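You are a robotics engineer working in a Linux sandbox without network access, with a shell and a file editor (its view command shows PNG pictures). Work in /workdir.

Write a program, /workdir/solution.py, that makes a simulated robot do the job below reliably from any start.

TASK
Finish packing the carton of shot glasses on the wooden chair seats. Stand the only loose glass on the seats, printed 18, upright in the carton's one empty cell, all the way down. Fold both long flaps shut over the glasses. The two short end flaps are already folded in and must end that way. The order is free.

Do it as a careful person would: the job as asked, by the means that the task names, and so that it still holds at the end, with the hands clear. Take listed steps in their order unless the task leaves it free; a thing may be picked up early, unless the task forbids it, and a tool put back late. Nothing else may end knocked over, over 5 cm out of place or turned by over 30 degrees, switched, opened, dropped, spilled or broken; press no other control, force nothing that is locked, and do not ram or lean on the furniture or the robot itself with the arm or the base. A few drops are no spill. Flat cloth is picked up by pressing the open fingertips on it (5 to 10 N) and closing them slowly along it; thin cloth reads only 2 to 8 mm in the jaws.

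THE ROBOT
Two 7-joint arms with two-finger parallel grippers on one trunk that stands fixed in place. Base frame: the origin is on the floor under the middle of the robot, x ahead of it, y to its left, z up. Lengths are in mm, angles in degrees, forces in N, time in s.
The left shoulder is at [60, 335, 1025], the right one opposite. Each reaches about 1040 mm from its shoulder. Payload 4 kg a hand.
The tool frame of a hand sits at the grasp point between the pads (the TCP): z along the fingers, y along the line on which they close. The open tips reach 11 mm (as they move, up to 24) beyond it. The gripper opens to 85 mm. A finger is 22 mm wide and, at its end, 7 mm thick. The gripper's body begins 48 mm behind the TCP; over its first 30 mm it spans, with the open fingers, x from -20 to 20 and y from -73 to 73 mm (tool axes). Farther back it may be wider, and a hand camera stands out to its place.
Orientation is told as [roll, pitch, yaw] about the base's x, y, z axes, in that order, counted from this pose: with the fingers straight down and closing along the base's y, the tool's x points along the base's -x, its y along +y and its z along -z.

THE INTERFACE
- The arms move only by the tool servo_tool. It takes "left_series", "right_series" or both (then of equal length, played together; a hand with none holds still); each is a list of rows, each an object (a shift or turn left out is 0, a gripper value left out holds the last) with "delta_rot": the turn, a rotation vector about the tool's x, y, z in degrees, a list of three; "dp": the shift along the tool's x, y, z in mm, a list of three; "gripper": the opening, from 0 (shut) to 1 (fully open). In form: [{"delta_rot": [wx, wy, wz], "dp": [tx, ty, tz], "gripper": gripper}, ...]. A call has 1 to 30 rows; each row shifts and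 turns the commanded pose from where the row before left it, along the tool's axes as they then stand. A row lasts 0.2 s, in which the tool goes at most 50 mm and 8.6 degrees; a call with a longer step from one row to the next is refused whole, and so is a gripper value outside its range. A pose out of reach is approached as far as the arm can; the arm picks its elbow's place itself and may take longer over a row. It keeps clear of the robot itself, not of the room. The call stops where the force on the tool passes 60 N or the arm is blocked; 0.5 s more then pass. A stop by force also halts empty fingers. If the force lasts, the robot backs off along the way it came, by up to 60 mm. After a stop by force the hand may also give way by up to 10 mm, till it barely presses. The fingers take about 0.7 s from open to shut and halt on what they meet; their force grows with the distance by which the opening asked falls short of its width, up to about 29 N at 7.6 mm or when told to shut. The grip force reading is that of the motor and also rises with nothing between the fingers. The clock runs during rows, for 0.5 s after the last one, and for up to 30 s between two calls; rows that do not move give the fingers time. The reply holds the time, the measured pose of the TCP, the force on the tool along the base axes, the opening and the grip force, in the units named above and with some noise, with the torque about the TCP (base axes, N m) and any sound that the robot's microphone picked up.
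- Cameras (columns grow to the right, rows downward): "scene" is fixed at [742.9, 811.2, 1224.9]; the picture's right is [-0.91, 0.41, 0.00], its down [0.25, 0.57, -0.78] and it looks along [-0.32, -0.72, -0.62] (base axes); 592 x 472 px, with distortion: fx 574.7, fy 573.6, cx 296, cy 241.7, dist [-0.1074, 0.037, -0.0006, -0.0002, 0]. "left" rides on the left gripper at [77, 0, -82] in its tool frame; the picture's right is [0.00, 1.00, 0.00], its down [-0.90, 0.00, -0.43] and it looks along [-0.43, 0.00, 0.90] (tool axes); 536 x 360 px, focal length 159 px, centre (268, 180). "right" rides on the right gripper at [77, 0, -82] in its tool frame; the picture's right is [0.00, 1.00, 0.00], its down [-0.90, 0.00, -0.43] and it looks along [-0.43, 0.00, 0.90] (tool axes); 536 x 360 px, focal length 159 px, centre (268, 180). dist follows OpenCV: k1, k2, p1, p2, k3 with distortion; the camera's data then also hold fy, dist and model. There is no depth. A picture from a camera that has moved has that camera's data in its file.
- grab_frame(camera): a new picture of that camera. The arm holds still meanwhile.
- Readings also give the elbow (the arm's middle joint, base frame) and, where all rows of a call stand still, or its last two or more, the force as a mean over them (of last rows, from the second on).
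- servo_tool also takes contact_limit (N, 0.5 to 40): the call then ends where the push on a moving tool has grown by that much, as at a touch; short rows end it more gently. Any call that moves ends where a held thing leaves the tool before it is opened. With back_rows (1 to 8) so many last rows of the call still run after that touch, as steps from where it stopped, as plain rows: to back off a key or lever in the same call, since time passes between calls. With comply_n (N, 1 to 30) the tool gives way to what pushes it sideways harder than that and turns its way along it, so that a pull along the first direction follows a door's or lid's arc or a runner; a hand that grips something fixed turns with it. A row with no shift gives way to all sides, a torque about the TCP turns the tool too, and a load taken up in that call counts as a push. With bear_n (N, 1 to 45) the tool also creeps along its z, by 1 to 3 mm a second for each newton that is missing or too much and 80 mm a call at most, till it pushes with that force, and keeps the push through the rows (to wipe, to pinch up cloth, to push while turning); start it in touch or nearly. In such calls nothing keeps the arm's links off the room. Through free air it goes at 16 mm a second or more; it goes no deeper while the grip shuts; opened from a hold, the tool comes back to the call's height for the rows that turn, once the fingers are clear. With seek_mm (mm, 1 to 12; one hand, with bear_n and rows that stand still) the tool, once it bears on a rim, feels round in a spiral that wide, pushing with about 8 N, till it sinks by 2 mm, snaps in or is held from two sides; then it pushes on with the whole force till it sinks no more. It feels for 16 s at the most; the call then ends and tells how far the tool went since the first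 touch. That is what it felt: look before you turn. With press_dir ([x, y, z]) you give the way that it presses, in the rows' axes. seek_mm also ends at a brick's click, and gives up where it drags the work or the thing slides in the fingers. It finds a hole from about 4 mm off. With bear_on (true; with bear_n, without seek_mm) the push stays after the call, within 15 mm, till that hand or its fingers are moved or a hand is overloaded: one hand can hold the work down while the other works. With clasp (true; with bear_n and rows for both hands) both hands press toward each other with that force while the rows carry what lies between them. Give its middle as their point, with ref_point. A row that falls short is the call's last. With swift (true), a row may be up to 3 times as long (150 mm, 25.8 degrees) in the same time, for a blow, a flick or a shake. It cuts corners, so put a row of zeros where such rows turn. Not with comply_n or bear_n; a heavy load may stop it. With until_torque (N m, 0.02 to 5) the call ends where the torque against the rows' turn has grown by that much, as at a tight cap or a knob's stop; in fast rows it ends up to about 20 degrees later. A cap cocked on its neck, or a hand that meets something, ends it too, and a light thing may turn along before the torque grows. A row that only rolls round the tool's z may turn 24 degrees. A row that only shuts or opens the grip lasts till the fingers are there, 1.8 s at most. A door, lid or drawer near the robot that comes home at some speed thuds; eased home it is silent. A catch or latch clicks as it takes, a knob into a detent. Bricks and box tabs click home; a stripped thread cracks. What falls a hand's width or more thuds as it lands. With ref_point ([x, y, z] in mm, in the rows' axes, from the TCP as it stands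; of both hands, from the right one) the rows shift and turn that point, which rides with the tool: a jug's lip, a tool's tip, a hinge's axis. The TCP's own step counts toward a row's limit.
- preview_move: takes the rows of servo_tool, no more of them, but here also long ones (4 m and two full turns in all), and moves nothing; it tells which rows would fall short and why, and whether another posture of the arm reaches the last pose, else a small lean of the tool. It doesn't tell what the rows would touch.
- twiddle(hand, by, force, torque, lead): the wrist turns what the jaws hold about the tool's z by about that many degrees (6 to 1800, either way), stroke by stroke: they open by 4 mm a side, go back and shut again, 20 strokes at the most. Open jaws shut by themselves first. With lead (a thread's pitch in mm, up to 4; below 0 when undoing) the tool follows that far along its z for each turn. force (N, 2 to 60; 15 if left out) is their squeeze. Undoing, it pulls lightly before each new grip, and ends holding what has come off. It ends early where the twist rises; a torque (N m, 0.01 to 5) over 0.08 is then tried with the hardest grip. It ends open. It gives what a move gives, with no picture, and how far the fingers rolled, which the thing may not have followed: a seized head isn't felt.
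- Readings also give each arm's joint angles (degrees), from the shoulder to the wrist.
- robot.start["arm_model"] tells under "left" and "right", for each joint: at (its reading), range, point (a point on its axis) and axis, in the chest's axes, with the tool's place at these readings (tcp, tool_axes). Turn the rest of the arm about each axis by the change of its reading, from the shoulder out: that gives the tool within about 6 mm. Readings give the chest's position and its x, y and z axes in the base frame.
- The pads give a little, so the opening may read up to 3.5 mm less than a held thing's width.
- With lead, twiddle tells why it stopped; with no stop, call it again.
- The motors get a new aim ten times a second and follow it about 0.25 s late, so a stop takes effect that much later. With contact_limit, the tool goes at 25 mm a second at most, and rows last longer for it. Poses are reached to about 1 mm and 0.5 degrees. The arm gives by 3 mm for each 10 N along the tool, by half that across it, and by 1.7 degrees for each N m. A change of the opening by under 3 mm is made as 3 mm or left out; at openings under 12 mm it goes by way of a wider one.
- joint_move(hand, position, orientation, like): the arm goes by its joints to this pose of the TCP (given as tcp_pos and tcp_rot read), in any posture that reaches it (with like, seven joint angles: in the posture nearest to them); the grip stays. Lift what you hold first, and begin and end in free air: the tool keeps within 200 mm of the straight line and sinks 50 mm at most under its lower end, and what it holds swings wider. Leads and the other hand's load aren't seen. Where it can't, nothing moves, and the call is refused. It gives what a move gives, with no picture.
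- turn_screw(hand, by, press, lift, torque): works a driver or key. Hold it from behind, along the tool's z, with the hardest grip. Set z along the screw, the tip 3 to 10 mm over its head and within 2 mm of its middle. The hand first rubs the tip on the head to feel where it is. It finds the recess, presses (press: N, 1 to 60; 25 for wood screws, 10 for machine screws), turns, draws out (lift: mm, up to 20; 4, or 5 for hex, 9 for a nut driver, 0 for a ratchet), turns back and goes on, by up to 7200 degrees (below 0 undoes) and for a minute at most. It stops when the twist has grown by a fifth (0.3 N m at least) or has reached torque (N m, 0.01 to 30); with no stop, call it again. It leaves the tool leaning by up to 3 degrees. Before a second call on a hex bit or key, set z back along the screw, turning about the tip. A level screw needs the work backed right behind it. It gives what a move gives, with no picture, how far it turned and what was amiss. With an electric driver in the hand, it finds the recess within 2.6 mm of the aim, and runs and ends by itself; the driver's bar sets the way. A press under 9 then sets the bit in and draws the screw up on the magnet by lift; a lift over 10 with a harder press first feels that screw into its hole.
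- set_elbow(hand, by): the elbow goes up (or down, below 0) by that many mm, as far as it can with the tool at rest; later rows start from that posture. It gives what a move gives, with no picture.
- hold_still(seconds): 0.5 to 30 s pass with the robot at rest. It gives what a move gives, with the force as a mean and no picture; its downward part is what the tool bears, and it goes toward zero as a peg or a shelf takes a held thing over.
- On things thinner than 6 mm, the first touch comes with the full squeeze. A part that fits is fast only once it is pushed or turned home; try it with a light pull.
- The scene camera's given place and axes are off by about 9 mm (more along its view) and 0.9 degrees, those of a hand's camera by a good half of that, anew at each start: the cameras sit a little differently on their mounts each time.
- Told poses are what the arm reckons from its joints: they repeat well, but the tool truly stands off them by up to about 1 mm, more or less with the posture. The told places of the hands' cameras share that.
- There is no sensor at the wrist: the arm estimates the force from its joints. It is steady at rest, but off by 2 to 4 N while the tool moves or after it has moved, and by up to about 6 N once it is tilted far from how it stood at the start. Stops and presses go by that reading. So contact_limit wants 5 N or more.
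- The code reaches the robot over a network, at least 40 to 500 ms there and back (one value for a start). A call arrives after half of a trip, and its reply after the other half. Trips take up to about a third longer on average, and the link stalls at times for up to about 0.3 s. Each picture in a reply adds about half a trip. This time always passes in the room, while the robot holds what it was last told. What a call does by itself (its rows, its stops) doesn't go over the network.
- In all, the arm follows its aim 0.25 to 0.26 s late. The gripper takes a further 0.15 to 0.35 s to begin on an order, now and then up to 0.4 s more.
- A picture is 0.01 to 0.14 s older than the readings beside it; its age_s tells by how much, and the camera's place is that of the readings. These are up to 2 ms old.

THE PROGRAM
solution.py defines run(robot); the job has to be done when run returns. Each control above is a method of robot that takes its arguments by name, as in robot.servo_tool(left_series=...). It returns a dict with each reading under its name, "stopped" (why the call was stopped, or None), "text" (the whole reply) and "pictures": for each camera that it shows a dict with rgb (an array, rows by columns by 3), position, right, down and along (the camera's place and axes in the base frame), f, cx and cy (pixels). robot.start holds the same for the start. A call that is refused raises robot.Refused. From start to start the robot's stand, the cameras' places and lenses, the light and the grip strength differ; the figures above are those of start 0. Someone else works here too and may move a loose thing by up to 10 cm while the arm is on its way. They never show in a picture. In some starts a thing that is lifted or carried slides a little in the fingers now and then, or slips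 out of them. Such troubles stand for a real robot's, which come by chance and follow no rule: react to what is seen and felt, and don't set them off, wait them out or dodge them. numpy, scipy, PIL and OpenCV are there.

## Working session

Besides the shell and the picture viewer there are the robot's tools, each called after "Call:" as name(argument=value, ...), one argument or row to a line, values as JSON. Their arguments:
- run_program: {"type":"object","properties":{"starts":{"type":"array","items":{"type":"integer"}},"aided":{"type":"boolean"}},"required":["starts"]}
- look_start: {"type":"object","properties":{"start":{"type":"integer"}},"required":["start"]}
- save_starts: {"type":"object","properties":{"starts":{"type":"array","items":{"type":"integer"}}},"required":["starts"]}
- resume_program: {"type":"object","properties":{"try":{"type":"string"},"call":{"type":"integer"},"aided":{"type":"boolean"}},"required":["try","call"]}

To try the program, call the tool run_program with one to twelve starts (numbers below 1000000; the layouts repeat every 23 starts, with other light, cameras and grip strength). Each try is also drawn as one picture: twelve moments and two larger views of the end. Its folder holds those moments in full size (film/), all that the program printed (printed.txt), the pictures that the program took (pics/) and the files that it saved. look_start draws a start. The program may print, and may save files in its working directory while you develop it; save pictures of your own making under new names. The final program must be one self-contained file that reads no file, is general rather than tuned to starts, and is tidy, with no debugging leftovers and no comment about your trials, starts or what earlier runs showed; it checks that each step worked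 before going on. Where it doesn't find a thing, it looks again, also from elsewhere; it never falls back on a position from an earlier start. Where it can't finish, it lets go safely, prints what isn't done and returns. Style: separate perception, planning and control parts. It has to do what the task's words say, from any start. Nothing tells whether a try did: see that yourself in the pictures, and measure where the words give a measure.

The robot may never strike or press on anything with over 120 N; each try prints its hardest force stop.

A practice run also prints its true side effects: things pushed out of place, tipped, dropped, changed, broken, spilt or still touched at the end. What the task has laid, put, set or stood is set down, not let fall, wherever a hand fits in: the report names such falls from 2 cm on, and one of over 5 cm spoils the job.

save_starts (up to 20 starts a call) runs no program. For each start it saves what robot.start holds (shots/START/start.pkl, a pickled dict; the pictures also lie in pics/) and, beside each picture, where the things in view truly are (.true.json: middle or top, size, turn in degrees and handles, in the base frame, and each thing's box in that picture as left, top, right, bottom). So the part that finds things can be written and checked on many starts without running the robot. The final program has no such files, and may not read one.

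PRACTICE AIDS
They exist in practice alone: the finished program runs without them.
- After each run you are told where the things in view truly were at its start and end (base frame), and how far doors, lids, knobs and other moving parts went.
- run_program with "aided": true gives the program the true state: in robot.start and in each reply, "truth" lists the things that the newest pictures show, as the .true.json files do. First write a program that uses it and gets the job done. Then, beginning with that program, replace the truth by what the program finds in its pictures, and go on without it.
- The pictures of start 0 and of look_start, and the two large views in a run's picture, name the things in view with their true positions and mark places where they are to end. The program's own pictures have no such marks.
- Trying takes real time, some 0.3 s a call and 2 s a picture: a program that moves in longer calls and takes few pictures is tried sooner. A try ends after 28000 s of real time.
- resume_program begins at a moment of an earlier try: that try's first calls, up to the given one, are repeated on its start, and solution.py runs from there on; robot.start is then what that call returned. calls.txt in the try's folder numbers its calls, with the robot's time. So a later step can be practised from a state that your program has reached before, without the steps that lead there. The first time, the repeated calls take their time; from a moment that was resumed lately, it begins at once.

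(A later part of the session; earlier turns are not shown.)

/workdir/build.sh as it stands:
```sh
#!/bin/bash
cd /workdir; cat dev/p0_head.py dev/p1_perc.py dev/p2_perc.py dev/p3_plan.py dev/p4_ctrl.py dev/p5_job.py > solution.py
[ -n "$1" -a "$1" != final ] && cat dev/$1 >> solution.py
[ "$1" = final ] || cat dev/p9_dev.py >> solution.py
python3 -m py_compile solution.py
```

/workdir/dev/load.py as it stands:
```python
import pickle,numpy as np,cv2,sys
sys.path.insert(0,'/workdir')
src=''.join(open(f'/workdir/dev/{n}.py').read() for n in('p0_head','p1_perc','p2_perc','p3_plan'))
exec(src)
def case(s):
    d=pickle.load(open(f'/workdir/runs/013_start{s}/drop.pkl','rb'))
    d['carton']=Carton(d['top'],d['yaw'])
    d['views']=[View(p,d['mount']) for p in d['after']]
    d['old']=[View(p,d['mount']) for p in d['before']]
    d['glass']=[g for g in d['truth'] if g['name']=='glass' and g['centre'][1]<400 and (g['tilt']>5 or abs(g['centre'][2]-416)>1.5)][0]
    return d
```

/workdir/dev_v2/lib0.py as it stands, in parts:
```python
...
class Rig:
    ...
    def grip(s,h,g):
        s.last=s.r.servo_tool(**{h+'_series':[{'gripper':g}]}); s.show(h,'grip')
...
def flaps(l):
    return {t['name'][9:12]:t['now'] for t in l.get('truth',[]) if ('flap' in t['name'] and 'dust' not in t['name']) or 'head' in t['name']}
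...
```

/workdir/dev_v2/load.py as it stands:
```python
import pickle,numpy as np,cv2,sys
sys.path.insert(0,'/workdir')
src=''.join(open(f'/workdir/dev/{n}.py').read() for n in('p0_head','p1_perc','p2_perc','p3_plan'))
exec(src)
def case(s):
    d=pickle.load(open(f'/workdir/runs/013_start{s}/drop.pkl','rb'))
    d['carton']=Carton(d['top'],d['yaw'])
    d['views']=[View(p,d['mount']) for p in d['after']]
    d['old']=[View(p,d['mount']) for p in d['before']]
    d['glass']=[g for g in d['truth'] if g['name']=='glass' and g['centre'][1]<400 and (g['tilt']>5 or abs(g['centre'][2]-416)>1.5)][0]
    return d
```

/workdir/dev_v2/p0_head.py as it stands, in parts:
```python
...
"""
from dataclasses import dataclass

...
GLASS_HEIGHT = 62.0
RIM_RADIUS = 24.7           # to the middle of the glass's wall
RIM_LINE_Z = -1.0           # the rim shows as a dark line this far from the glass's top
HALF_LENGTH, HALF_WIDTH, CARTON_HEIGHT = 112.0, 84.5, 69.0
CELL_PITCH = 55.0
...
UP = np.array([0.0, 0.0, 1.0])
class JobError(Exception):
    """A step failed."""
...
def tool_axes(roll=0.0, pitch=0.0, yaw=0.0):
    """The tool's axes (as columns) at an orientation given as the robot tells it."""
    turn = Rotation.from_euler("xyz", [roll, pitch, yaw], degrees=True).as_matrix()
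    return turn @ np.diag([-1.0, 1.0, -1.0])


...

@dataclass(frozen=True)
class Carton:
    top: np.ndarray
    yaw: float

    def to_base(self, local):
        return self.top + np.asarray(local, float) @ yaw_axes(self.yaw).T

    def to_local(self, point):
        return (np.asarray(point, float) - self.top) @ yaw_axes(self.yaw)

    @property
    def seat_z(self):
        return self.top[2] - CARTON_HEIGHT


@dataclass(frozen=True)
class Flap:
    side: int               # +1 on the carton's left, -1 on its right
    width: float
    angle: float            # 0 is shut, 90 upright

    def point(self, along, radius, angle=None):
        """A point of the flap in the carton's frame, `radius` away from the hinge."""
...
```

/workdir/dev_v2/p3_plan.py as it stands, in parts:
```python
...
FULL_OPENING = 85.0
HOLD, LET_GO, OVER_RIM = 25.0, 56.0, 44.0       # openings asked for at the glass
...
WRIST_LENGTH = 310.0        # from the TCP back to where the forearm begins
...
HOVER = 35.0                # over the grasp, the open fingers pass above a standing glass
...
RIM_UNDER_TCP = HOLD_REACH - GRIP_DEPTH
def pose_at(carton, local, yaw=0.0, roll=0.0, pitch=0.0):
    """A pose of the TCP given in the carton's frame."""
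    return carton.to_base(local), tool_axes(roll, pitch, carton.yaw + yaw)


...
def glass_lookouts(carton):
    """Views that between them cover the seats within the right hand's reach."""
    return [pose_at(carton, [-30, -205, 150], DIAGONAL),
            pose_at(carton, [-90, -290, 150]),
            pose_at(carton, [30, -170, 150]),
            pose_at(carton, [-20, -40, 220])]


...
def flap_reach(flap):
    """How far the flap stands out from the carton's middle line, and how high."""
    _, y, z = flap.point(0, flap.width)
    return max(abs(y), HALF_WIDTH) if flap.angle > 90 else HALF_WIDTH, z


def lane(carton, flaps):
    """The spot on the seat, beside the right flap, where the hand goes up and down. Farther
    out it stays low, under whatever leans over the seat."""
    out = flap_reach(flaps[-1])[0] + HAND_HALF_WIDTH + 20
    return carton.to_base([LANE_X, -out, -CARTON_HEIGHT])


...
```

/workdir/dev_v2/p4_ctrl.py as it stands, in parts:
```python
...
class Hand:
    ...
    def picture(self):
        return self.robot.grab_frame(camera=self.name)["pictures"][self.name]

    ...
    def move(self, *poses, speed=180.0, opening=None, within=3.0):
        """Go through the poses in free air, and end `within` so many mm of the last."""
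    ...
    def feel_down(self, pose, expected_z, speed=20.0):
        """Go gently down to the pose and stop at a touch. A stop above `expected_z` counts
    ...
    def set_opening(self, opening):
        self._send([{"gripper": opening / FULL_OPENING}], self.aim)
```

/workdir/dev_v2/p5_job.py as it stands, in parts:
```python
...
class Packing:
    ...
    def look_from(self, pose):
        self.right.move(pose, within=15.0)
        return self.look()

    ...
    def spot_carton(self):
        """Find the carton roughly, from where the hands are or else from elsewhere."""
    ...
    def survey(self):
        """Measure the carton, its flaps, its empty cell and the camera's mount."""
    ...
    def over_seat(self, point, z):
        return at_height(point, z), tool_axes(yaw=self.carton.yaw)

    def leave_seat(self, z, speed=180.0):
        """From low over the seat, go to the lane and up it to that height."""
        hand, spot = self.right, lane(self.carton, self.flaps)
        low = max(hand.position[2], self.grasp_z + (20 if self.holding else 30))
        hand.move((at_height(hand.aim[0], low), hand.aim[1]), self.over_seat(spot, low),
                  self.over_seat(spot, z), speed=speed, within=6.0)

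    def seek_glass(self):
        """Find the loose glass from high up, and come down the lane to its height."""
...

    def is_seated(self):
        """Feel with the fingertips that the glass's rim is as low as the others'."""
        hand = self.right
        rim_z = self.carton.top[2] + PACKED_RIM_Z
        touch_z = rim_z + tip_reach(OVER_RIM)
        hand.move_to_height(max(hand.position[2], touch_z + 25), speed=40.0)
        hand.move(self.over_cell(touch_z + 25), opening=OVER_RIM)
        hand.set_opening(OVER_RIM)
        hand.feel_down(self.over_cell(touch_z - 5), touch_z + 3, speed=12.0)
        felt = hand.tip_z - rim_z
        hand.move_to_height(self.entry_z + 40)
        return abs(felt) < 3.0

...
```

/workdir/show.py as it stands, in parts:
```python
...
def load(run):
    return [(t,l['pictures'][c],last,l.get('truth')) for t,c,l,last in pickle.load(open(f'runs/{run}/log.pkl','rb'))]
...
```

View /workdir/v/hand.png

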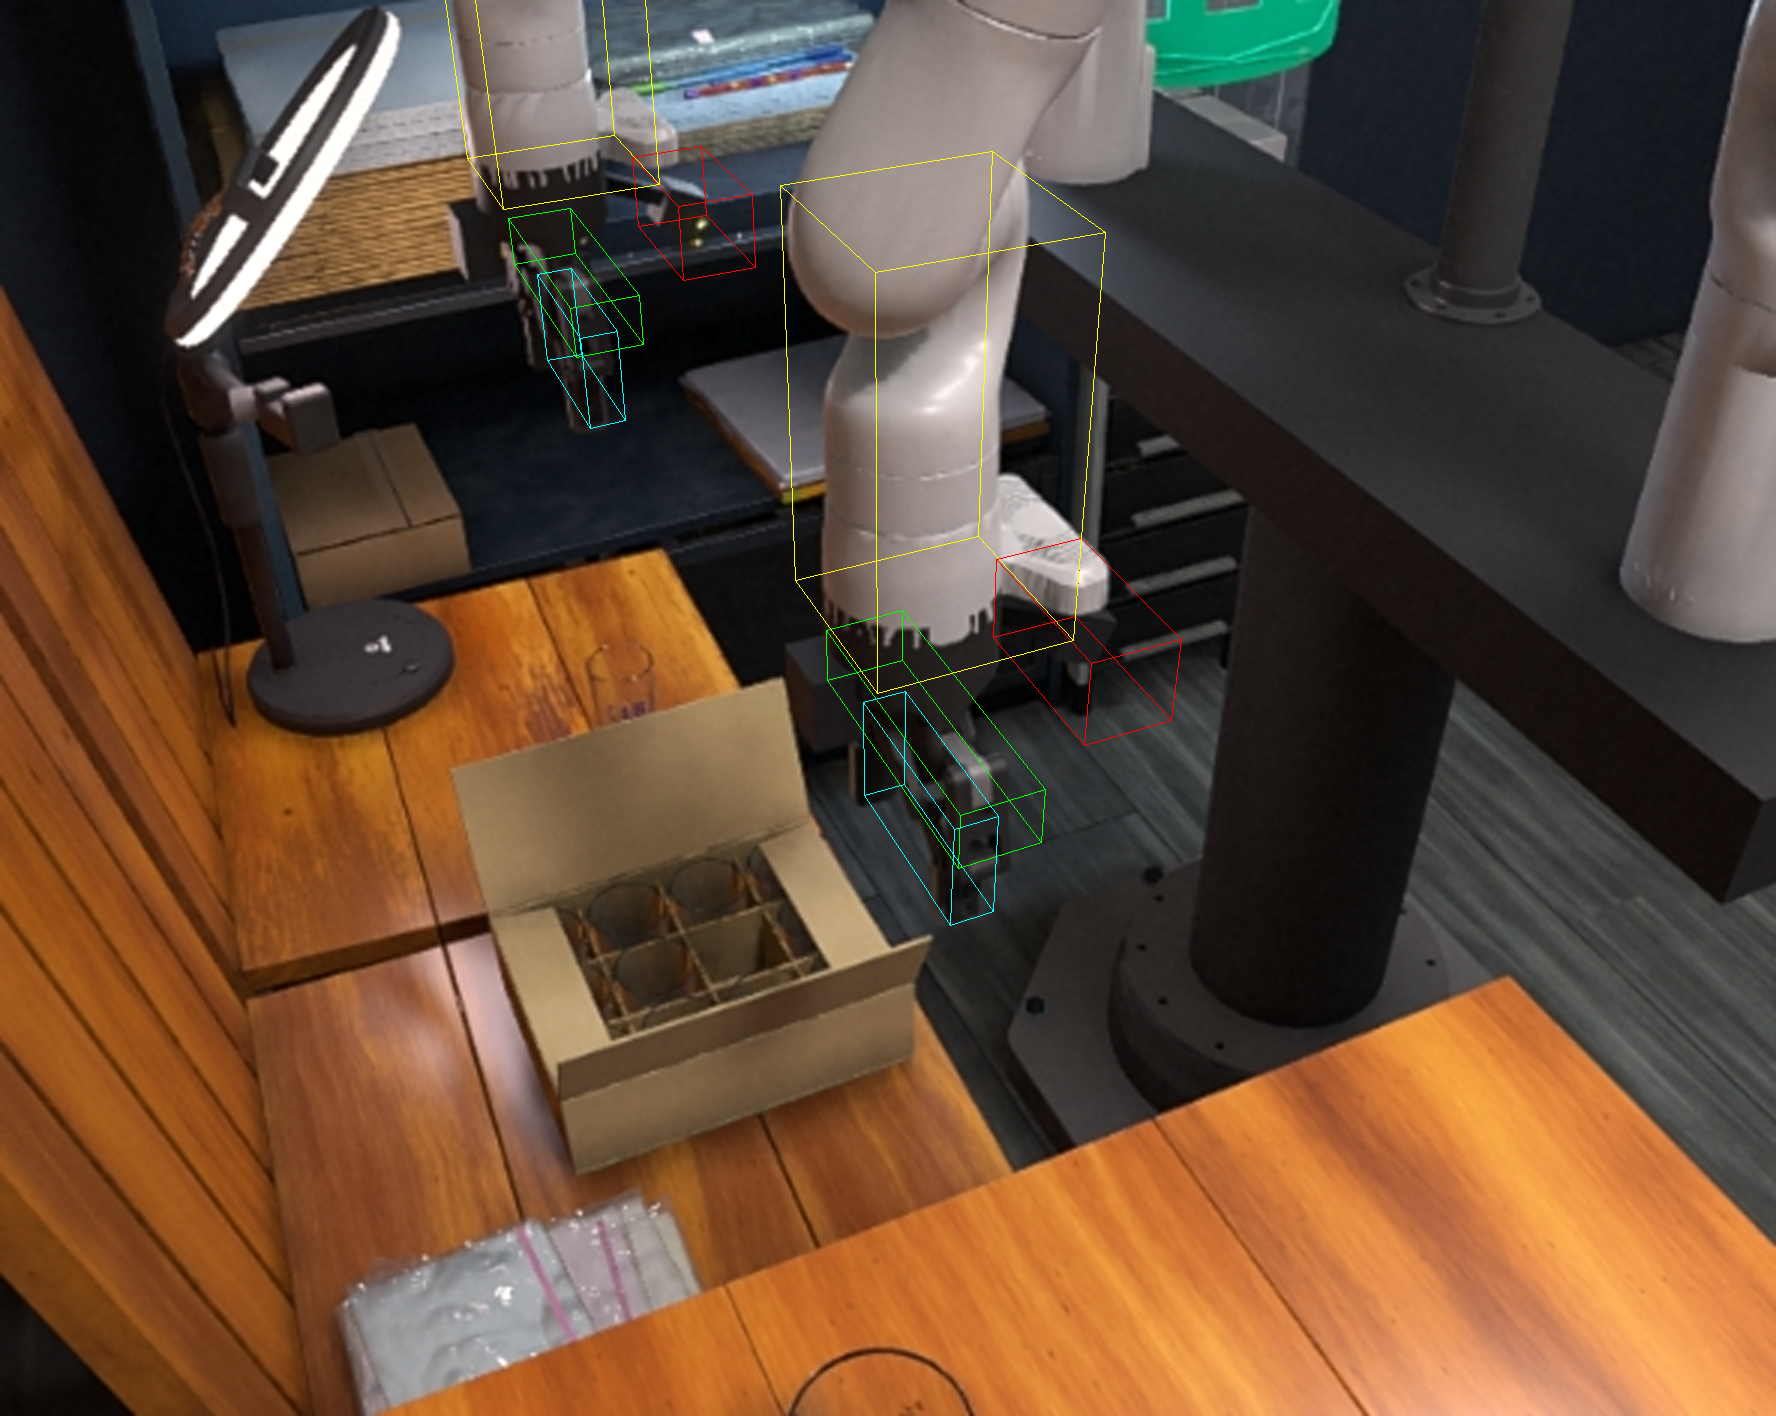

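```bash
cd /workdir && python3 - <<'E'
import re
h=open('dev/p0_head.py').read()
h=h.replace('''RIM_LINE_Z = -1.0 ''','''FOOT_RADIUS = 21.0
RIM_LINE_Z = -1.0 ''')
h=h.replace('''HALF_LENGTH, HALF_WIDTH''','''UPRIGHT, LYING, UPSIDE_DOWN = 0.0, 86.0, 180.0      # the tilts at which a glass rests
HALF_LENGTH, HALF_WIDTH''',1)
h=h.rstrip('\n')+'''


@dataclass(frozen=True)
class Glass:
    """A glass at rest on the seat, in the carton's frame. Its axis, from foot to rim, leans
    by `tilt` toward `heading`."""
    x: float
    y: float
    tilt: float = UPRIGHT
    heading: float = 0.0

    @property
    def middle(self):
        height = (RIM_RADIUS + FOOT_RADIUS + 1 if self.tilt == LYING else GLASS_HEIGHT) / 2
        return np.array([self.x, self.y, height - CARTON_HEIGHT])

    @property
    def axes(self):
        return Rotation.from_euler("ZY", [self.heading, self.tilt], degrees=True).as_matrix()


'''
open('dev/p0_head.py','w').write(h)
E
cat > dev/p3b_plan.py <<'E'
# ---- Putting a fallen glass right ----------------------------------------------------

AROUND_GLASS = 70.0         # the opening that passes over a glass
RAISED = np.array([0.0, -12.0, 55.0])       # from a grip to clear above it
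LAMP_CORNER = (10.0, -270.0)                # the lamp is behind and to the right of this
SEAT_END_Y = -500.0
HAND_BOXES = [((-11, 11), (-43, 43), (-48, 17)), ((-20, 20), (-68, 68), (-78, -48)),
              ((-68, 98), (-38, 38), (-130, -74)), ((-47, 90), (-47, 47), (-180, -130)),
              ((-50, 50), (-50, 50), (-WRIST_LENGTH, -180))]
HAND_POINTS = np.vstack([np.stack(np.meshgrid(*(np.linspace(*span, 5) for span in box)), -1).reshape(-1, 3)
                         for box in HAND_BOXES])


@dataclass(frozen=True)
class Grip:
    """The hand at a glass's middle, in the carton's frame. It leans by `pitch` about the line
    on which it closes, rolls about the level line across that, and yaws."""
    middle: np.ndarray
    yaw: float = 0.0
    roll: float = 0.0
    pitch: float = 0.0

    def pose(self, carton, raised=0.0):
        turn = Rotation.from_euler("ZXY", [carton.yaw + self.yaw, self.roll, self.pitch], degrees=True)
        axes = turn.as_matrix() @ tool_axes()
        return carton.to_base(self.middle + raised * RAISED) - 12 * axes[:, 2], axes


def clear_spot(carton, flaps):
    """Where the hand can turn and lean freely, in the carton's frame."""
    return carton.to_local(lane(carton, flaps))[:2] - [0, 70]


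def hand_room(carton, flaps, grip):
    """The least room that the hand has, at the grip and above it. The seat, whose height is
    well known, counts as 8 mm farther off."""
    poses = [grip.pose(carton, raised) for raised in (0.0, 1.0)]
    x, y, z = carton.to_local(np.vstack([tcp + HAND_POINTS @ axes.T for tcp, axes in poses])).T
    out, high = flap_reach(flaps[-1])
    to_carton = np.max([np.abs(x) - HALF_LENGTH, -y - np.interp(z, [0, high], [HALF_WIDTH, out]),
                        z - high], axis=0)
    to_lamp = np.max([LAMP_CORNER[0] - x, y - LAMP_CORNER[1], 100 - z], axis=0)
    return np.min([to_carton, to_lamp, y - SEAT_END_Y, z + CARTON_HEIGHT + 8])


def strain(carton, flaps, grip):
    """Grows with the hand's lean, and steeply as its room runs out."""
    room = hand_room(carton, flaps, grip)
    if room < 0 or abs(grip.pitch) > 62:
        return np.inf
    return grip.pitch ** 2 + 3 * grip.roll ** 2 + 300 * max(0.0, 14 - room) ** 2


def plan_regrasp(carton, flaps, glass, goals=None):
    """The grips that take the glass and put it down on the clear spot: upright if the hand can
    lean enough for that, else lying with its rim toward the free side."""
    def in_range(yaw):
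        return (yaw + 300) % 360 - 300

    def ways(glass):
        """The yaws at which the fingers close across the glass, and its tilt seen along each."""
        headings = [glass.heading] if glass.tilt == LYING else range(0, 180, 45)
        return [(in_range(heading + turn), sign * glass.tilt)
                for heading in headings for turn, sign in ((0, 1), (180, -1))]

    x, y = clear_spot(carton, flaps)
    pitches = np.arange(-60, 61, 6)
    for goals in goals or ([Glass(x, y)], [Glass(x, y, LYING, heading) for heading in (-90, -135, -180)]):
        options = []
        for (yaw, tilt), pitch in product(ways(glass), pitches):
            takes = [Grip(glass.middle, yaw, roll, pitch)
                     for roll in ((0, -10, 10, -20, 20) if glass.tilt == LYING else (0,))]
            puts = [Grip(goal.middle, goal_yaw, 0.0, (pitch + goal_tilt - tilt + 180) % 360 - 180)
                    for goal in goals for goal_yaw, goal_tilt in ways(goal)]
            take, put = (min(grips, key=lambda grip: strain(carton, flaps, grip)) for grips in (takes, puts))
            options.append((strain(carton, flaps, take) + strain(carton, flaps, put), take, put))
        cost, take, put = min(options, key=lambda option: option[0])
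        if cost < 25000:
            return take, put
    raise JobError("the glass lies where the hand has no room")


def swing(carton, flaps, start, end):
    """Poses from above one grip to above another. The hand yaws only over the clear spot,
    while it hangs straight."""
    spot = np.r_[clear_spot(carton, flaps), GLASS_HEIGHT / 2 - CARTON_HEIGHT]
    grips = [start, replace(start, middle=spot),
             *(Grip(spot, yaw) for yaw in np.linspace(start.yaw, end.yaw, 4)),
             replace(end, middle=spot), end]
    return [grip.pose(carton, raised=1.0) for grip in grips]


def close_lookouts(carton, flaps):
    """Low views of the seat from several sides. The last is over the clear spot."""
    x, y = clear_spot(carton, flaps)
    z = GLASS_HEIGHT + RIM_UNDER_TCP + HOVER - CARTON_HEIGHT
    return [pose_at(carton, [x, y + 70, z]), pose_at(carton, [x, y, z], -70),
            pose_at(carton, [x, y, z], 55), pose_at(carton, [x, y, z])]


E
sed -i 's/^from dataclasses import dataclass$/from dataclasses import dataclass, replace\nfrom itertools import product/' dev/p0_head.py
sed -i 's#dev/p3_plan.py dev/p4#dev/p3_plan.py dev/p3b_plan.py dev/p4#' build.sh
sed -i "s/'p3_plan'))/'p3_plan','p3b_plan'))/" dev/load.py
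python3 - <<'E'
exec(open('/workdir/dev/load.py').read())
import time
c=Carton(np.array([490,120,451.]),0.); fl={-1:Flap(-1,100,112),1:Flap(1,66.5,112)}
print(clear_spot(c,fl))
def show(g):
    t=time.time()
    try:
        a,b=plan_regrasp(c,fl,g)
        print(g,'take',a.yaw,a.roll,a.pitch,round(hand_room(c,fl,a),1),'put',b.yaw,b.pitch,round(b.middle[2]),round(hand_room(c,fl,b),1),round(time.time()-t,1))
    except JobError as e: print(g,e)
for h in range(-180,180,45): show(Glass(-45,-280,LYING,h))
for h in range(-180,180,45): show(Glass(-45,-152,LYING,h))
for h in (0,90,-90): show(Glass(-45,-125,LYING,h))
for h in (0,90,-90): show(Glass(60,-330,LYING,h))
show(Glass(-45,-212,UPSIDE_DOWN));show(Glass(-45,-150,UPSIDE_DOWN));show(Glass(-42,-160));show(Glass(-42,-125));show(Glass(40,-125))
E
```

```text
[ -45.         -283.96065934]
Glass(x=-45, y=-280, tilt=86.0, heading=-180) take -180 0 42 20.3 put 0 -44.0 -38 27.8 0.1
Glass(x=-45, y=-280, tilt=86.0, heading=-135) take 45 0 -30 16.9 put -180 56.0 -38 27.1 0.1
Glass(x=-45, y=-280, tilt=86.0, heading=-90) take -270 -20 -24 8.1 put -180 62.0 -38 19.3 0.1
Glass(x=-45, y=-280, tilt=86.0, heading=-45) take -225 -10 36 13.5 put -270 36.0 -46 8.0 0.2
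Glass(x=-45, y=-280, tilt=86.0, heading=0) take -180 0 36 20.8 put -270 36.0 -46 8.0 0.2
Glass(x=-45, y=-280, tilt=86.0, heading=45) take -135 10 36 13.5 put -270 36.0 -46 8.0 0.2
Glass(x=-45, y=-280, tilt=86.0, heading=90) take -270 0 36 8.0 put 0 -50.0 -38 19.2 0.1
Glass(x=-45, y=-280, tilt=86.0, heading=135) take -225 0 42 17.0 put 0 -44.0 -38 27.8 0.1
Glass(x=-45, y=-152, tilt=86.0, heading=-180) the glass lies where the hand has no room
Glass(x=-45, y=-152, tilt=86.0, heading=-135) take 45 0 -42 20.3 put -180 44.0 -38 27.8 0.1
Glass(x=-45, y=-152, tilt=86.0, heading=-90) take -270 -10 -36 13.5 put -180 50.0 -38 27.4 0.1
Glass(x=-45, y=-152, tilt=86.0, heading=-45) the glass lies where the hand has no room
Glass(x=-45, y=-152, tilt=86.0, heading=0) the glass lies where the hand has no room
Glass(x=-45, y=-152, tilt=86.0, heading=45) the glass lies where the hand has no room
Glass(x=-45, y=-152, tilt=86.0, heading=90) the glass lies where the hand has no room
Glass(x=-45, y=-152, tilt=86.0, heading=135) the glass lies where the hand has no room
Glass(x=-45, y=-125, tilt=86.0, heading=0) the glass lies where the hand has no room
Glass(x=-45, y=-125, tilt=86.0, heading=90) the glass lies where the hand has no room
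Glass(x=-45, y=-125, tilt=86.0, heading=-90) take -270 -10 -42 13.0 put -180 44.0 -38 27.8 0.2
Glass(x=60, y=-330, tilt=86.0, heading=0) the glass lies where the hand has no room
Glass(x=60, y=-330, tilt=86.0, heading=90) the glass lies where the hand has no room
Glass(x=60, y=-330, tilt=86.0, heading=-90) the glass lies where the hand has no room
Glass(x=-45, y=-212, tilt=180.0, heading=0.0) the glass lies where the hand has no room
Glass(x=-45, y=-150, tilt=180.0, heading=0.0) the glass lies where the hand has no room
Glass(x=-42, y=-160, tilt=0.0, heading=0.0) take 45 0 -36 17.6 put 0 -36.0 -38 28.5 0.3
Glass(x=-42, y=-125, tilt=0.0, heading=0.0) the glass lies where the hand has no room
Glass(x=40, y=-125, tilt=0.0, heading=0.0) the glass lies where the hand has no room
```

```bash
cd /workdir && python3 - <<'E'
s=open('dev/p3b_plan.py').read()
s=s.replace('[0.0, -12.0, 55.0]','[0.0, -16.0, 55.0]').replace('(10.0, -270.0)','(35.0, -305.0)')
s=s.replace('''    for goals in goals or ([Glass(x, y)], [Glass(x, y, LYING, heading) for heading in (-90, -135, -180)]):
        options = []
''','''    options = []
    for extra, goals in goals or ((0, [Glass(x, y)]), (12000, [Glass(x, y, LYING, heading) for heading in (-90, -135, -180)])):
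''').replace('''options.append((strain(carton, flaps, take) + strain(carton, flaps, put), take, put))
        cost, take, put = min(options, key=lambda option: option[0])
        if cost < 25000:
            return take, put
    raise JobError("the glass lies where the hand has no room")
''','''options.append((extra + strain(carton, flaps, take) + strain(carton, flaps, put), take, put))
    cost, take, put = min(options, key=lambda option: option[0])
    if cost == np.inf:
        raise JobError("the glass lies where the hand has no room")
    return take, put
''').replace('300 * max(0.0, 14 - room) ** 2','100 * max(0.0, 14 - room) ** 2')
open('dev/p3b_plan.py','w').write(s)
E
cat > dev/t_plan.py <<'E'
exec(open('/workdir/dev/load.py').read())
import time
c=Carton(np.array([490,120,451.]),0.); fl={-1:Flap(-1,100,112),1:Flap(1,66.5,112)}
def show(g):
    try:
        a,b=plan_regrasp(c,fl,g)
        print(g.x,g.y,g.tilt,g.heading,'take',a.yaw,a.roll,a.pitch,'room',round(hand_room(c,fl,a),1),'| put',b.yaw,b.pitch,'UP' if b.middle[2]>-40 else 'lie','room',round(hand_room(c,fl,b),1))
    except JobError as e: print(g,e)
for h in range(-180,180,45): show(Glass(-45,-280,LYING,h))
for h in range(-180,180,45): show(Glass(-45,-152,LYING,h))
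for h in (0,45,90,-45,-90): show(Glass(-45,-130,LYING,h))
for h in (0,90,-90,180): show(Glass(60,-330,LYING,h))
show(Glass(-45,-212,UPSIDE_DOWN));show(Glass(-45,-150,UPSIDE_DOWN));show(Glass(-42,-160));show(Glass(-42,-125));show(Glass(40,-125))
E
python3 dev/t_plan.py
```

```text
-45 -280 86.0 -180 take -180 0 42 room 20.3 | put 0 -44.0 UP room 27.8
-45 -280 86.0 -135 take 45 0 -30 room 21.5 | put -180 56.0 UP room 27.1
-45 -280 86.0 -90 take -270 -10 -24 room 15.0 | put -180 62.0 UP room 19.3
-45 -280 86.0 -45 take -45 0 -12 room 18.7 | put -90 -12.0 lie room 12.0
-45 -280 86.0 0 take 0 0 -6 room 21.4 | put -90 -6.0 lie room 12.0
-45 -280 86.0 45 take -135 0 -24 room 8.4 | put -180 62.0 UP room 19.3
-45 -280 86.0 90 take -270 0 36 room 11.0 | put 0 -50.0 UP room 19.2
-45 -280 86.0 135 take -225 0 42 room 17.0 | put 0 -44.0 UP room 27.8
-45 -152 86.0 -180 take -180 -20 36 room 5.5 | put 0 -50.0 UP room 19.2
-45 -152 86.0 -135 take 45 0 -42 room 20.3 | put -180 44.0 UP room 27.8
-45 -152 86.0 -90 take -90 0 42 room 19.6 | put 0 -44.0 UP room 27.8
-45 -152 86.0 -45 take -225 -20 -18 room 9.0 | put 45 -18.0 lie room 23.2
-45 -152 86.0 0 take 0 20 54 room 5.4 | put 0 -32.0 UP room 28.9
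-45 -152 86.0 45 take 45 10 -30 room 14.2 | put -135 -30.0 lie room 7.4
-45 -152 86.0 90 take -270 0 -24 room 16.8 | put -135 -24.0 lie room 8.4
-45 -152 86.0 135 take -225 -20 -18 room 9.0 | put -90 -18.0 lie room 12.0
Glass(x=-45, y=-130, tilt=86.0, heading=0) the glass lies where the hand has no room
-45 -130 86.0 45 take 45 20 -36 room 6.8 | put -135 -36.0 lie room 6.1
-45 -130 86.0 90 take -270 0 -36 room 16.2 | put -135 -36.0 lie room 6.1
-45 -130 86.0 -45 take -225 -20 -24 room 0.2 | put -180 62.0 UP room 19.3
-45 -130 86.0 -90 take -270 0 -42 room 20.3 | put -180 44.0 UP room 27.8
Glass(x=60, y=-330, tilt=86.0, heading=0) the glass lies where the hand has no room
Glass(x=60, y=-330, tilt=86.0, heading=90) the glass lies where the hand has no room
Glass(x=60, y=-330, tilt=86.0, heading=-90) the glass lies where the hand has no room
60 -330 86.0 180 take 0 0 -54 room 2.6 | put -180 32.0 UP room 28.9
-45 -212 180.0 0.0 take 0 0 60 room 20.7 | put -135 -34.0 lie room 8.1
-45 -150 180.0 0.0 take -135 0 60 room 21.7 | put -135 -34.0 lie room 8.1
-42 -160 0.0 0.0 take -270 0 -24 room 21.8 | put 0 -24.0 UP room 30.0
-42 -125 0.0 0.0 take -270 0 -42 room 19.7 | put 0 -42.0 UP room 27.9
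40 -125 0.0 0.0 take 45 0 -54 room 2.7 | put 0 -54.0 UP room 10.3
```

```bash
cd /workdir && python3 - <<'E'
s=open('dev/p3b_plan.py').read()
s=s.replace("SEAT_END_Y = -500.0","SEAT_BACK_X, SEAT_END_Y = 160.0, -500.0").replace("to_lamp, y - SEAT_END_Y,","to_lamp, SEAT_BACK_X - x, y - SEAT_END_Y,")
open('dev/p3b_plan.py','w').write(s)
j=open('dev/p5_job.py').read()
j=j.replace('''    def is_seated(self):''','''    def regrasp(self, take, put):
        """From over the clear spot, move the glass from one grip to the other, and come back."""
        hand, carton = self.right, self.carton
        straight = Grip(np.r_[clear_spot(carton, self.flaps), GLASS_HEIGHT / 2 - CARTON_HEIGHT])
        hand.move(*swing(carton, self.flaps, straight, take), opening=AROUND_GLASS)
        hand.feel_down(take.pose(carton), take.pose(carton)[0][2] + 2)
        hand.set_opening(HOLD)
        last = take
        if self.holding:
            hand.move(*swing(carton, self.flaps, take, put), speed=100.0)
            position, axes = put.pose(carton)
            hand.feel_down((position - 12 * UP, axes), position[2] + 2, speed=12.0)
            last = put
        hand.set_opening(AROUND_GLASS)
        hand.move(last.pose(carton, raised=1.0), speed=60.0)
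        hand.move(*swing(carton, self.flaps, last, straight), opening=FULL_OPENING)

    def is_seated(self):''')
open('dev/p5_job.py','w').write(j)
E
python3 dev/t_plan.py | awk 'NR>=4'
cat > dev/p8_lay.py <<'E'


# DEV ONLY: lay the glass down in several places, take pictures, stand it up again
def run(robot):
    rng=np.random.default_rng(int(abs(robot.start['pictures']['right']['rgb'].astype(int).sum())))
    job=Packing(robot); job.spot_carton(); job.survey(); h=job.right; c=job.carton
    rim=job.seek_glass(); h.move(close_lookouts(c,job.flaps)[-1])
    def true():
        h.picture(); T=robot.hold_still(seconds=0.5)['truth']
        g=[g for g in T if g['name']=='glass' and c.to_local(g['centre'])[1]<-100]
        return (c.to_local(g[0]['centre']),g[0]['tilt']) if g else (None,None)
    g=Glass(*c.to_local(rim)[:2]); cases=[]
    try:
        for k in range(5):
            for _ in range(200):
                goal=Glass(rng.uniform(-75,20),rng.uniform(-330,-140),LYING if k<3 else (UPSIDE_DOWN,LYING)[k-3],rng.uniform(-180,180))
                if k==4: goal=Glass(*clear_spot(c,job.flaps),LYING,-135)
                try:
                    take,put=plan_regrasp(c,job.flaps,g,[(0,[goal])])
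                    if min(hand_room(c,job.flaps,take),hand_room(c,job.flaps,put))>5: break
                except JobError: pass
            else: continue
            job.regrasp(take,put)
            p,t=true(); print('goal',round(goal.x),round(goal.y),goal.tilt,round(goal.heading),'true',np.round(p),t)
            close=[job.look_from(q).picture for q in close_lookouts(c,job.flaps)]
            job.leave_seat(c.top[2]+150)
            far=[job.look_from(q).picture for q in glass_lookouts(c)]
            spot=lane(c,job.flaps); h.move(job.over_seat(spot,c.top[2]+150),*close_lookouts(c,job.flaps)[::3])
            cases.append(dict(close=close,far=far,true=p,tilt=t,heading=goal.heading,top=c.top,yaw=c.yaw,mount=job.mount))
            g=Glass(p[0],p[1],UPRIGHT if t<30 else LYING if t<130 else UPSIDE_DOWN,goal.heading)
        job.regrasp(*plan_regrasp(c,job.flaps,g)); print('end',true())
    except JobError as e: print('ERR',e)
    pickle.dump(cases,open('lay.pkl','wb'))
E
./build.sh p8_lay.py
```

```text
-45 -280 86.0 -45 take -45 0 -12 room 18.7 | put -90 -12.0 lie room 12.0
-45 -280 86.0 0 take 0 0 -6 room 21.4 | put -90 -6.0 lie room 12.0
-45 -280 86.0 45 take -135 0 -24 room 8.4 | put -180 62.0 UP room 19.3
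-45 -280 86.0 90 take -270 0 36 room 11.0 | put 0 -50.0 UP room 19.2
-45 -280 86.0 135 take -225 0 42 room 17.0 | put 0 -44.0 UP room 27.8
-45 -152 86.0 -180 take -180 -20 36 room 5.5 | put 0 -50.0 UP room 19.2
-45 -152 86.0 -135 take 45 0 -42 room 20.3 | put -180 44.0 UP room 27.8
-45 -152 86.0 -90 take -90 0 42 room 19.6 | put 0 -44.0 UP room 27.8
-45 -152 86.0 -45 take -225 -20 -18 room 9.0 | put 45 -18.0 lie room 23.2
-45 -152 86.0 0 take 0 20 0 room 5.5 | put -90 0.0 lie room 12.0
-45 -152 86.0 45 take 45 10 -30 room 14.2 | put -135 -30.0 lie room 7.4
-45 -152 86.0 90 take -270 0 -24 room 16.8 | put -135 -24.0 lie room 8.4
-45 -152 86.0 135 take -225 -20 -18 room 9.0 | put -90 -18.0 lie room 12.0
Glass(x=-45, y=-130, tilt=86.0, heading=0) the glass lies where the hand has no room
-45 -130 86.0 45 take 45 20 -36 room 6.8 | put -135 -36.0 lie room 6.1
-45 -130 86.0 90 take -270 0 -36 room 16.2 | put -135 -36.0 lie room 6.1
-45 -130 86.0 -45 take -225 -20 -24 room 0.2 | put -180 62.0 UP room 19.3
-45 -130 86.0 -90 take -270 0 -42 room 20.3 | put -180 44.0 UP room 27.8
Glass(x=60, y=-330, tilt=86.0, heading=0) the glass lies where the hand has no room
Glass(x=60, y=-330, tilt=86.0, heading=90) the glass lies where the hand has no room
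Glass(x=60, y=-330, tilt=86.0, heading=-90) the glass lies where the hand has no room
60 -330 86.0 180 take 0 0 -54 room 2.6 | put -180 32.0 UP room 28.9
-45 -212 180.0 0.0 take -180 0 60 room 23.1 | put -135 -34.0 lie room 8.1
-45 -150 180.0 0.0 take -135 0 60 room 21.7 | put -135 -34.0 lie room 8.1
-42 -160 0.0 0.0 take -270 0 -24 room 21.8 | put 0 -24.0 UP room 30.0
-42 -125 0.0 0.0 take -270 0 -42 room 19.7 | put 0 -42.0 UP room 27.9
40 -125 0.0 0.0 take 45 0 -54 room 2.7 | put 0 -54.0 UP room 10.3
```

Call:
run_program(
  starts=[0],
  aided=true,
)

```text
start 0: the program ran to its end; ended at 273 s after 112 calls; force stops 0; side effects: none; picture: runs/016_start0/film.png
truly, at the start (base frame, mm): glass middle [490.0, -250.0, 413.0], turned 180.0 degrees; carton b wide flap middle [540.0, -32.0, 499.0], turned to 112.0 degrees (shut 0.0, open 170.0); carton b narrow flap middle [540.0, 166.0, 483.0], turned to 112.0 degrees (shut 0.0, open 170.0); ring light head middle [652.0, -385.0, 813.0], turned to 0.0 degrees (shut -55.0, open 8.0); carton b near dust flap middle [449.0, 70.0, 450.0], turned to -0.0 degrees (shut 0.0, open 125.0); glass middle [458.0, 125.0, 416.0], turned 120.0 degrees; glass middle [513.0, 125.0, 416.0], turned 37.0 degrees; glass middle [568.0, 125.0, 416.0], turned -109.0 degrees; glass middle [458.0, 70.0, 416.0], turned -144.0 degrees; divider middle [540.0, 70.0, 413.0], turned 180.0 degrees; glass middle [623.0, 125.0, 416.0], turned 33.0 degrees; carton b far dust flap middle [631.0, 70.0, 450.0], turned to -0.0 degrees (shut 0.0, open 125.0); carton middle [540.0, 70.0, 416.0], turned 180.0 degrees; glass middle [568.0, 70.0, 416.0], turned -118.0 degrees; smallest bag pack middle [733.0, 275.0, 438.0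]; short bag pack middle [720.0, 270.0, 422.0], turned -94.0 degrees
truly, at the end (base frame, mm): glass middle [449.0, -223.0, 413.0], turned 17.0 degrees; carton b wide flap middle [540.0, -32.0, 499.0], turned to 112.0 degrees (shut 0.0, open 170.0); carton b narrow flap middle [540.0, 166.0, 483.0], turned to 112.0 degrees (shut 0.0, open 170.0); ring light power button middle [634.0, -372.0, 406.0], slid to -0.0 (shut 0.0, open 2.0); right wooden chair middle [660.0, -289.0, 495.0], turned 178.0 degrees; glass middle [513.0, 15.0, 416.0], turned -173.0 degrees; glass middle [458.0, 15.0, 416.0], turned -18.0 degrees; ring light middle [678.0, -359.0, 556.0], turned 180.0 degrees; glass middle [568.0, 15.0, 416.0], turned -115.0 degrees; glass middle [623.0, 15.0, 416.0], turned -33.0 degrees; carton b near dust flap middle [449.0, 70.0, 450.0], turned to -0.0 degrees (shut 0.0, open 125.0); glass middle [458.0, 70.0, 416.0], turned -144.0 degrees; divider middle [540.0, 70.0, 413.0], turned 180.0 degrees; carton middle [540.0, 70.0, 416.0], turned 180.0 degrees; glass middle [568.0, 70.0, 416.0], turned -118.0 degrees; carton b far dust flap middle [631.0, 70.0, 450.0], turned to -0.0 degrees (shut 0.0, open 125.0)
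truly, parts that move: carton b wide flap turns from 0 (shut) to 170 (open) degrees: 112 at the start, 112 to 112 on the way, 112 at the end; carton b narrow flap turns from 0 (shut) to 170 (open) degrees: 112 at the start, 112 to 112 on the way, 112 at the end; ring light head turns from -55 (shut) to 8 (open) degrees: 0 at the start, 0 to 0.2 on the way, 0.2 at the end; carton b near dust flap turns from 0 (shut) to 125 (open) degrees: -0 at the start, -0 to -0 on the way, -0 at the end; carton b far dust flap turns from 0 (shut) to 125 (open) degrees: -0 at the start, -0 to -0 on the way, -0 at the end; ring light power button slides from 0 (shut) to 2 (open) mm: -0 at the start, -0 to -0 on the way, -0 at the end
goal -24 -234 86.0 -160 true [ -30. -237.  -45.] 88
goal 9 -217 86.0 44 true [   9. -219.  -45.] 88
goal -44 -257 86.0 171 true [ -47. -261.  -45.] 88
ERR stopped in row 7 (right hand): the held thing left the tool; the commanded pose is now the measured one
```

```bash
cd /workdir && grep -v '^ *=' runs/016_start0/trace.txt | grep -E 'regrasp' | cut -c1-220
```

```text
18 move<regrasp 36.3 r [482.2, -265.4, 477.8] [0.1, -41.9, -0.4] F [0.3, 1.7, 3.6] o 69.9 0.1  []
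19 feel_down<regrasp 40.8 r [481.8, -249.3, 422.3] [0.1, -41.8, -0.4] F [1.4, 0.8, 6.0] o 69.9 0.0  []
20 set_opening<regrasp<<module> 42.3 r [481.6, -249.4, 423.0] [0.0, -42.1, 0.0] F [1.6, 0.9, 3.1] o 49.2 29.1  []
21 move<regrasp 49.3 r [494.7, -229.9, 480.4] [0.1, -0.3, -126.7] F [1.0, 0.8, 1.8] o 49.2 29.0  []
22 move<regrasp 53.9 r [507.1, -182.6, 469.5] [0.2, 44.0, -160.2] F [0.8, 1.0, 1.8] o 49.2 28.7  []
23 feel_down<regrasp 59.2 r [506.1, -171.8, 420.7] [0.2, 44.0, -160.2] F [2.9, 1.6, 3.6] o 49.2 29.4 stopped in row 23 (right hand): the force on the tool changed by as much as was  []
24 feel_down<regrasp 60.3 r [506.5, -172.6, 424.3] [0.2, 44.1, -160.2] F [1.5, 1.5, 0.9] o 49.2 28.9  []
25 feel_down<regrasp 61.8 r [507.1, -171.4, 420.6] [0.2, 44.0, -160.2] F [0.0, 1.4, 5.4] o 49.2 28.5 stopped in row 4 (right hand): the force on the tool changed by as much as was a []
26 set_opening<regrasp<<module> 63.4 r [507.3, -171.5, 420.6] [0.2, 44.0, -160.2] F [0.3, 1.4, 5.4] o 69.9 0.0  []
27 move<regrasp 65.9 r [507.9, -181.8, 469.2] [0.2, 44.0, -160.2] F [0.1, 0.1, 1.6] o 69.9 0.0  []
28 move<regrasp 73.4 r [494.7, -229.5, 480.7] [0.1, 0.0, -19.9] F [0.3, 0.9, 0.6] o 84.9 0.1  []
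29 move<regrasp 75.1 r [494.9, -229.6, 480.9] [0.1, 0.0, -0.2] F [0.9, 0.9, -0.3] o 85.2 0.1  []
50 move<regrasp 112.9 r [509.7, -183.2, 471.6] [0.1, 5.8, -160.6] F [0.9, 0.5, 2.1] o 69.9 0.1  []
51 feel_down<regrasp 116.8 r [509.3, -166.7, 416.9] [0.0, 5.8, -160.5] F [1.3, 2.6, 2.4] o 69.9 0.0  []
52 set_opening<regrasp<<module> 118.9 r [509.4, -166.8, 417.1] [0.1, 5.9, -160.5] F [0.6, 2.3, 5.1] o 48.3 28.8  []
53 move<regrasp 125.7 r [495.5, -229.6, 479.0] [0.3, 0.0, -3.3] F [0.8, 1.3, 0.9] o 48.3 29.0  []
54 move<regrasp 129.8 r [550.3, -161.0, 472.9] [-0.1, 5.7, 44.6] F [0.0, 2.3, 1.1] o 48.3 28.7  []
55 feel_down<regrasp 135.9 r [549.7, -148.0, 417.1] [-0.1, 5.8, 44.6] F [0.5, -0.5, 1.4] o 48.0 29.0 stopped in row 26 (right hand): the force on the tool changed by as much as was  []
56 set_opening<regrasp<<module> 138.0 r [549.1, -147.6, 417.0] [-0.1, 5.8, 44.6] F [1.5, -0.5, 0.6] o 69.9 0.0  []
57 move<regrasp 139.8 r [548.3, -161.9, 471.6] [0.2, 5.8, 44.1] F [0.7, -0.5, -0.5] o 69.9 0.0  []
58 move<regrasp 143.2 r [494.1, -230.6, 479.7] [0.1, 0.0, 0.1] F [-0.6, 1.2, 2.9] o 85.2 0.0  []
79 move<regrasp 175.4 r [550.6, -163.2, 471.4] [0.0, 12.2, 44.4] F [1.5, 0.7, 0.9] o 69.9 0.1  []
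80 feel_down<regrasp 179.1 r [550.4, -146.5, 417.0] [-0.1, 12.0, 44.4] F [0.8, 0.9, 1.3] o 69.9 0.0  []
81 set_opening<regrasp<<module> 181.2 r [551.1, -146.7, 417.6] [-0.2, 11.9, 44.4] F [1.3, 1.8, 2.4] o 48.0 28.9  []
82 move<regrasp 188.0 r [495.4, -229.5, 480.4] [0.0, -0.1, -97.3] F [-0.1, 1.4, 1.7] o 47.7 29.1  []
83 move<regrasp 192.1 r [492.7, -201.3, 471.9] [0.1, 11.7, 170.7] F [2.4, 1.3, 0.2] o 47.7 29.0  []
84 feel_down<regrasp 198.0 r [491.6, -188.6, 418.2] [0.0, 11.7, 170.7] F [0.1, 0.7, 4.0] o 47.7 28.9 stopped in row 26 (right hand): the force on the tool changed by as much as was  []
85 set_opening<regrasp<<module> 199.6 r [491.6, -188.6, 418.2] [0.0, 11.7, 170.6] F [0.4, 0.8, 3.6] o 70.8 0.0  []
86 move<regrasp 201.3 r [492.5, -201.3, 471.9] [0.2, 12.1, 170.7] F [1.2, 0.4, 1.3] o 70.8 0.1  []
87 move<regrasp 208.2 r [494.4, -230.3, 479.9] [0.1, -0.4, -6.9] F [0.8, 0.9, 1.7] o 85.2 0.1  []
88 move<regrasp 209.6 r [494.6, -230.6, 480.4] [0.1, -0.4, 0.1] F [1.2, 0.2, 3.2] o 85.2 0.0  []
109 move<regrasp 264.9 r [491.5, -207.5, 471.7] [0.0, -6.2, -9.7] F [0.6, 0.7, 2.7] o 70.5 0.1  []
110 feel_down<regrasp 268.7 r [490.4, -190.4, 417.6] [0.1, -6.1, -9.6] F [2.6, 0.1, 3.9] o 70.5 0.0  []
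111 set_opening<regrasp<<module> 270.2 r [490.4, -190.3, 417.5] [0.1, -6.1, -9.6] F [2.3, 0.1, 3.8] o 48.3 28.5  []
112 move<regrasp 272.6 r [494.5, -230.3, 479.6] [-0.1, 0.1, -6.0] F [1.6, 0.7, -0.4] o 25.5 0.1 stopped in row 7 (right hand): the held thing left the tool; the commanded pose  []
```

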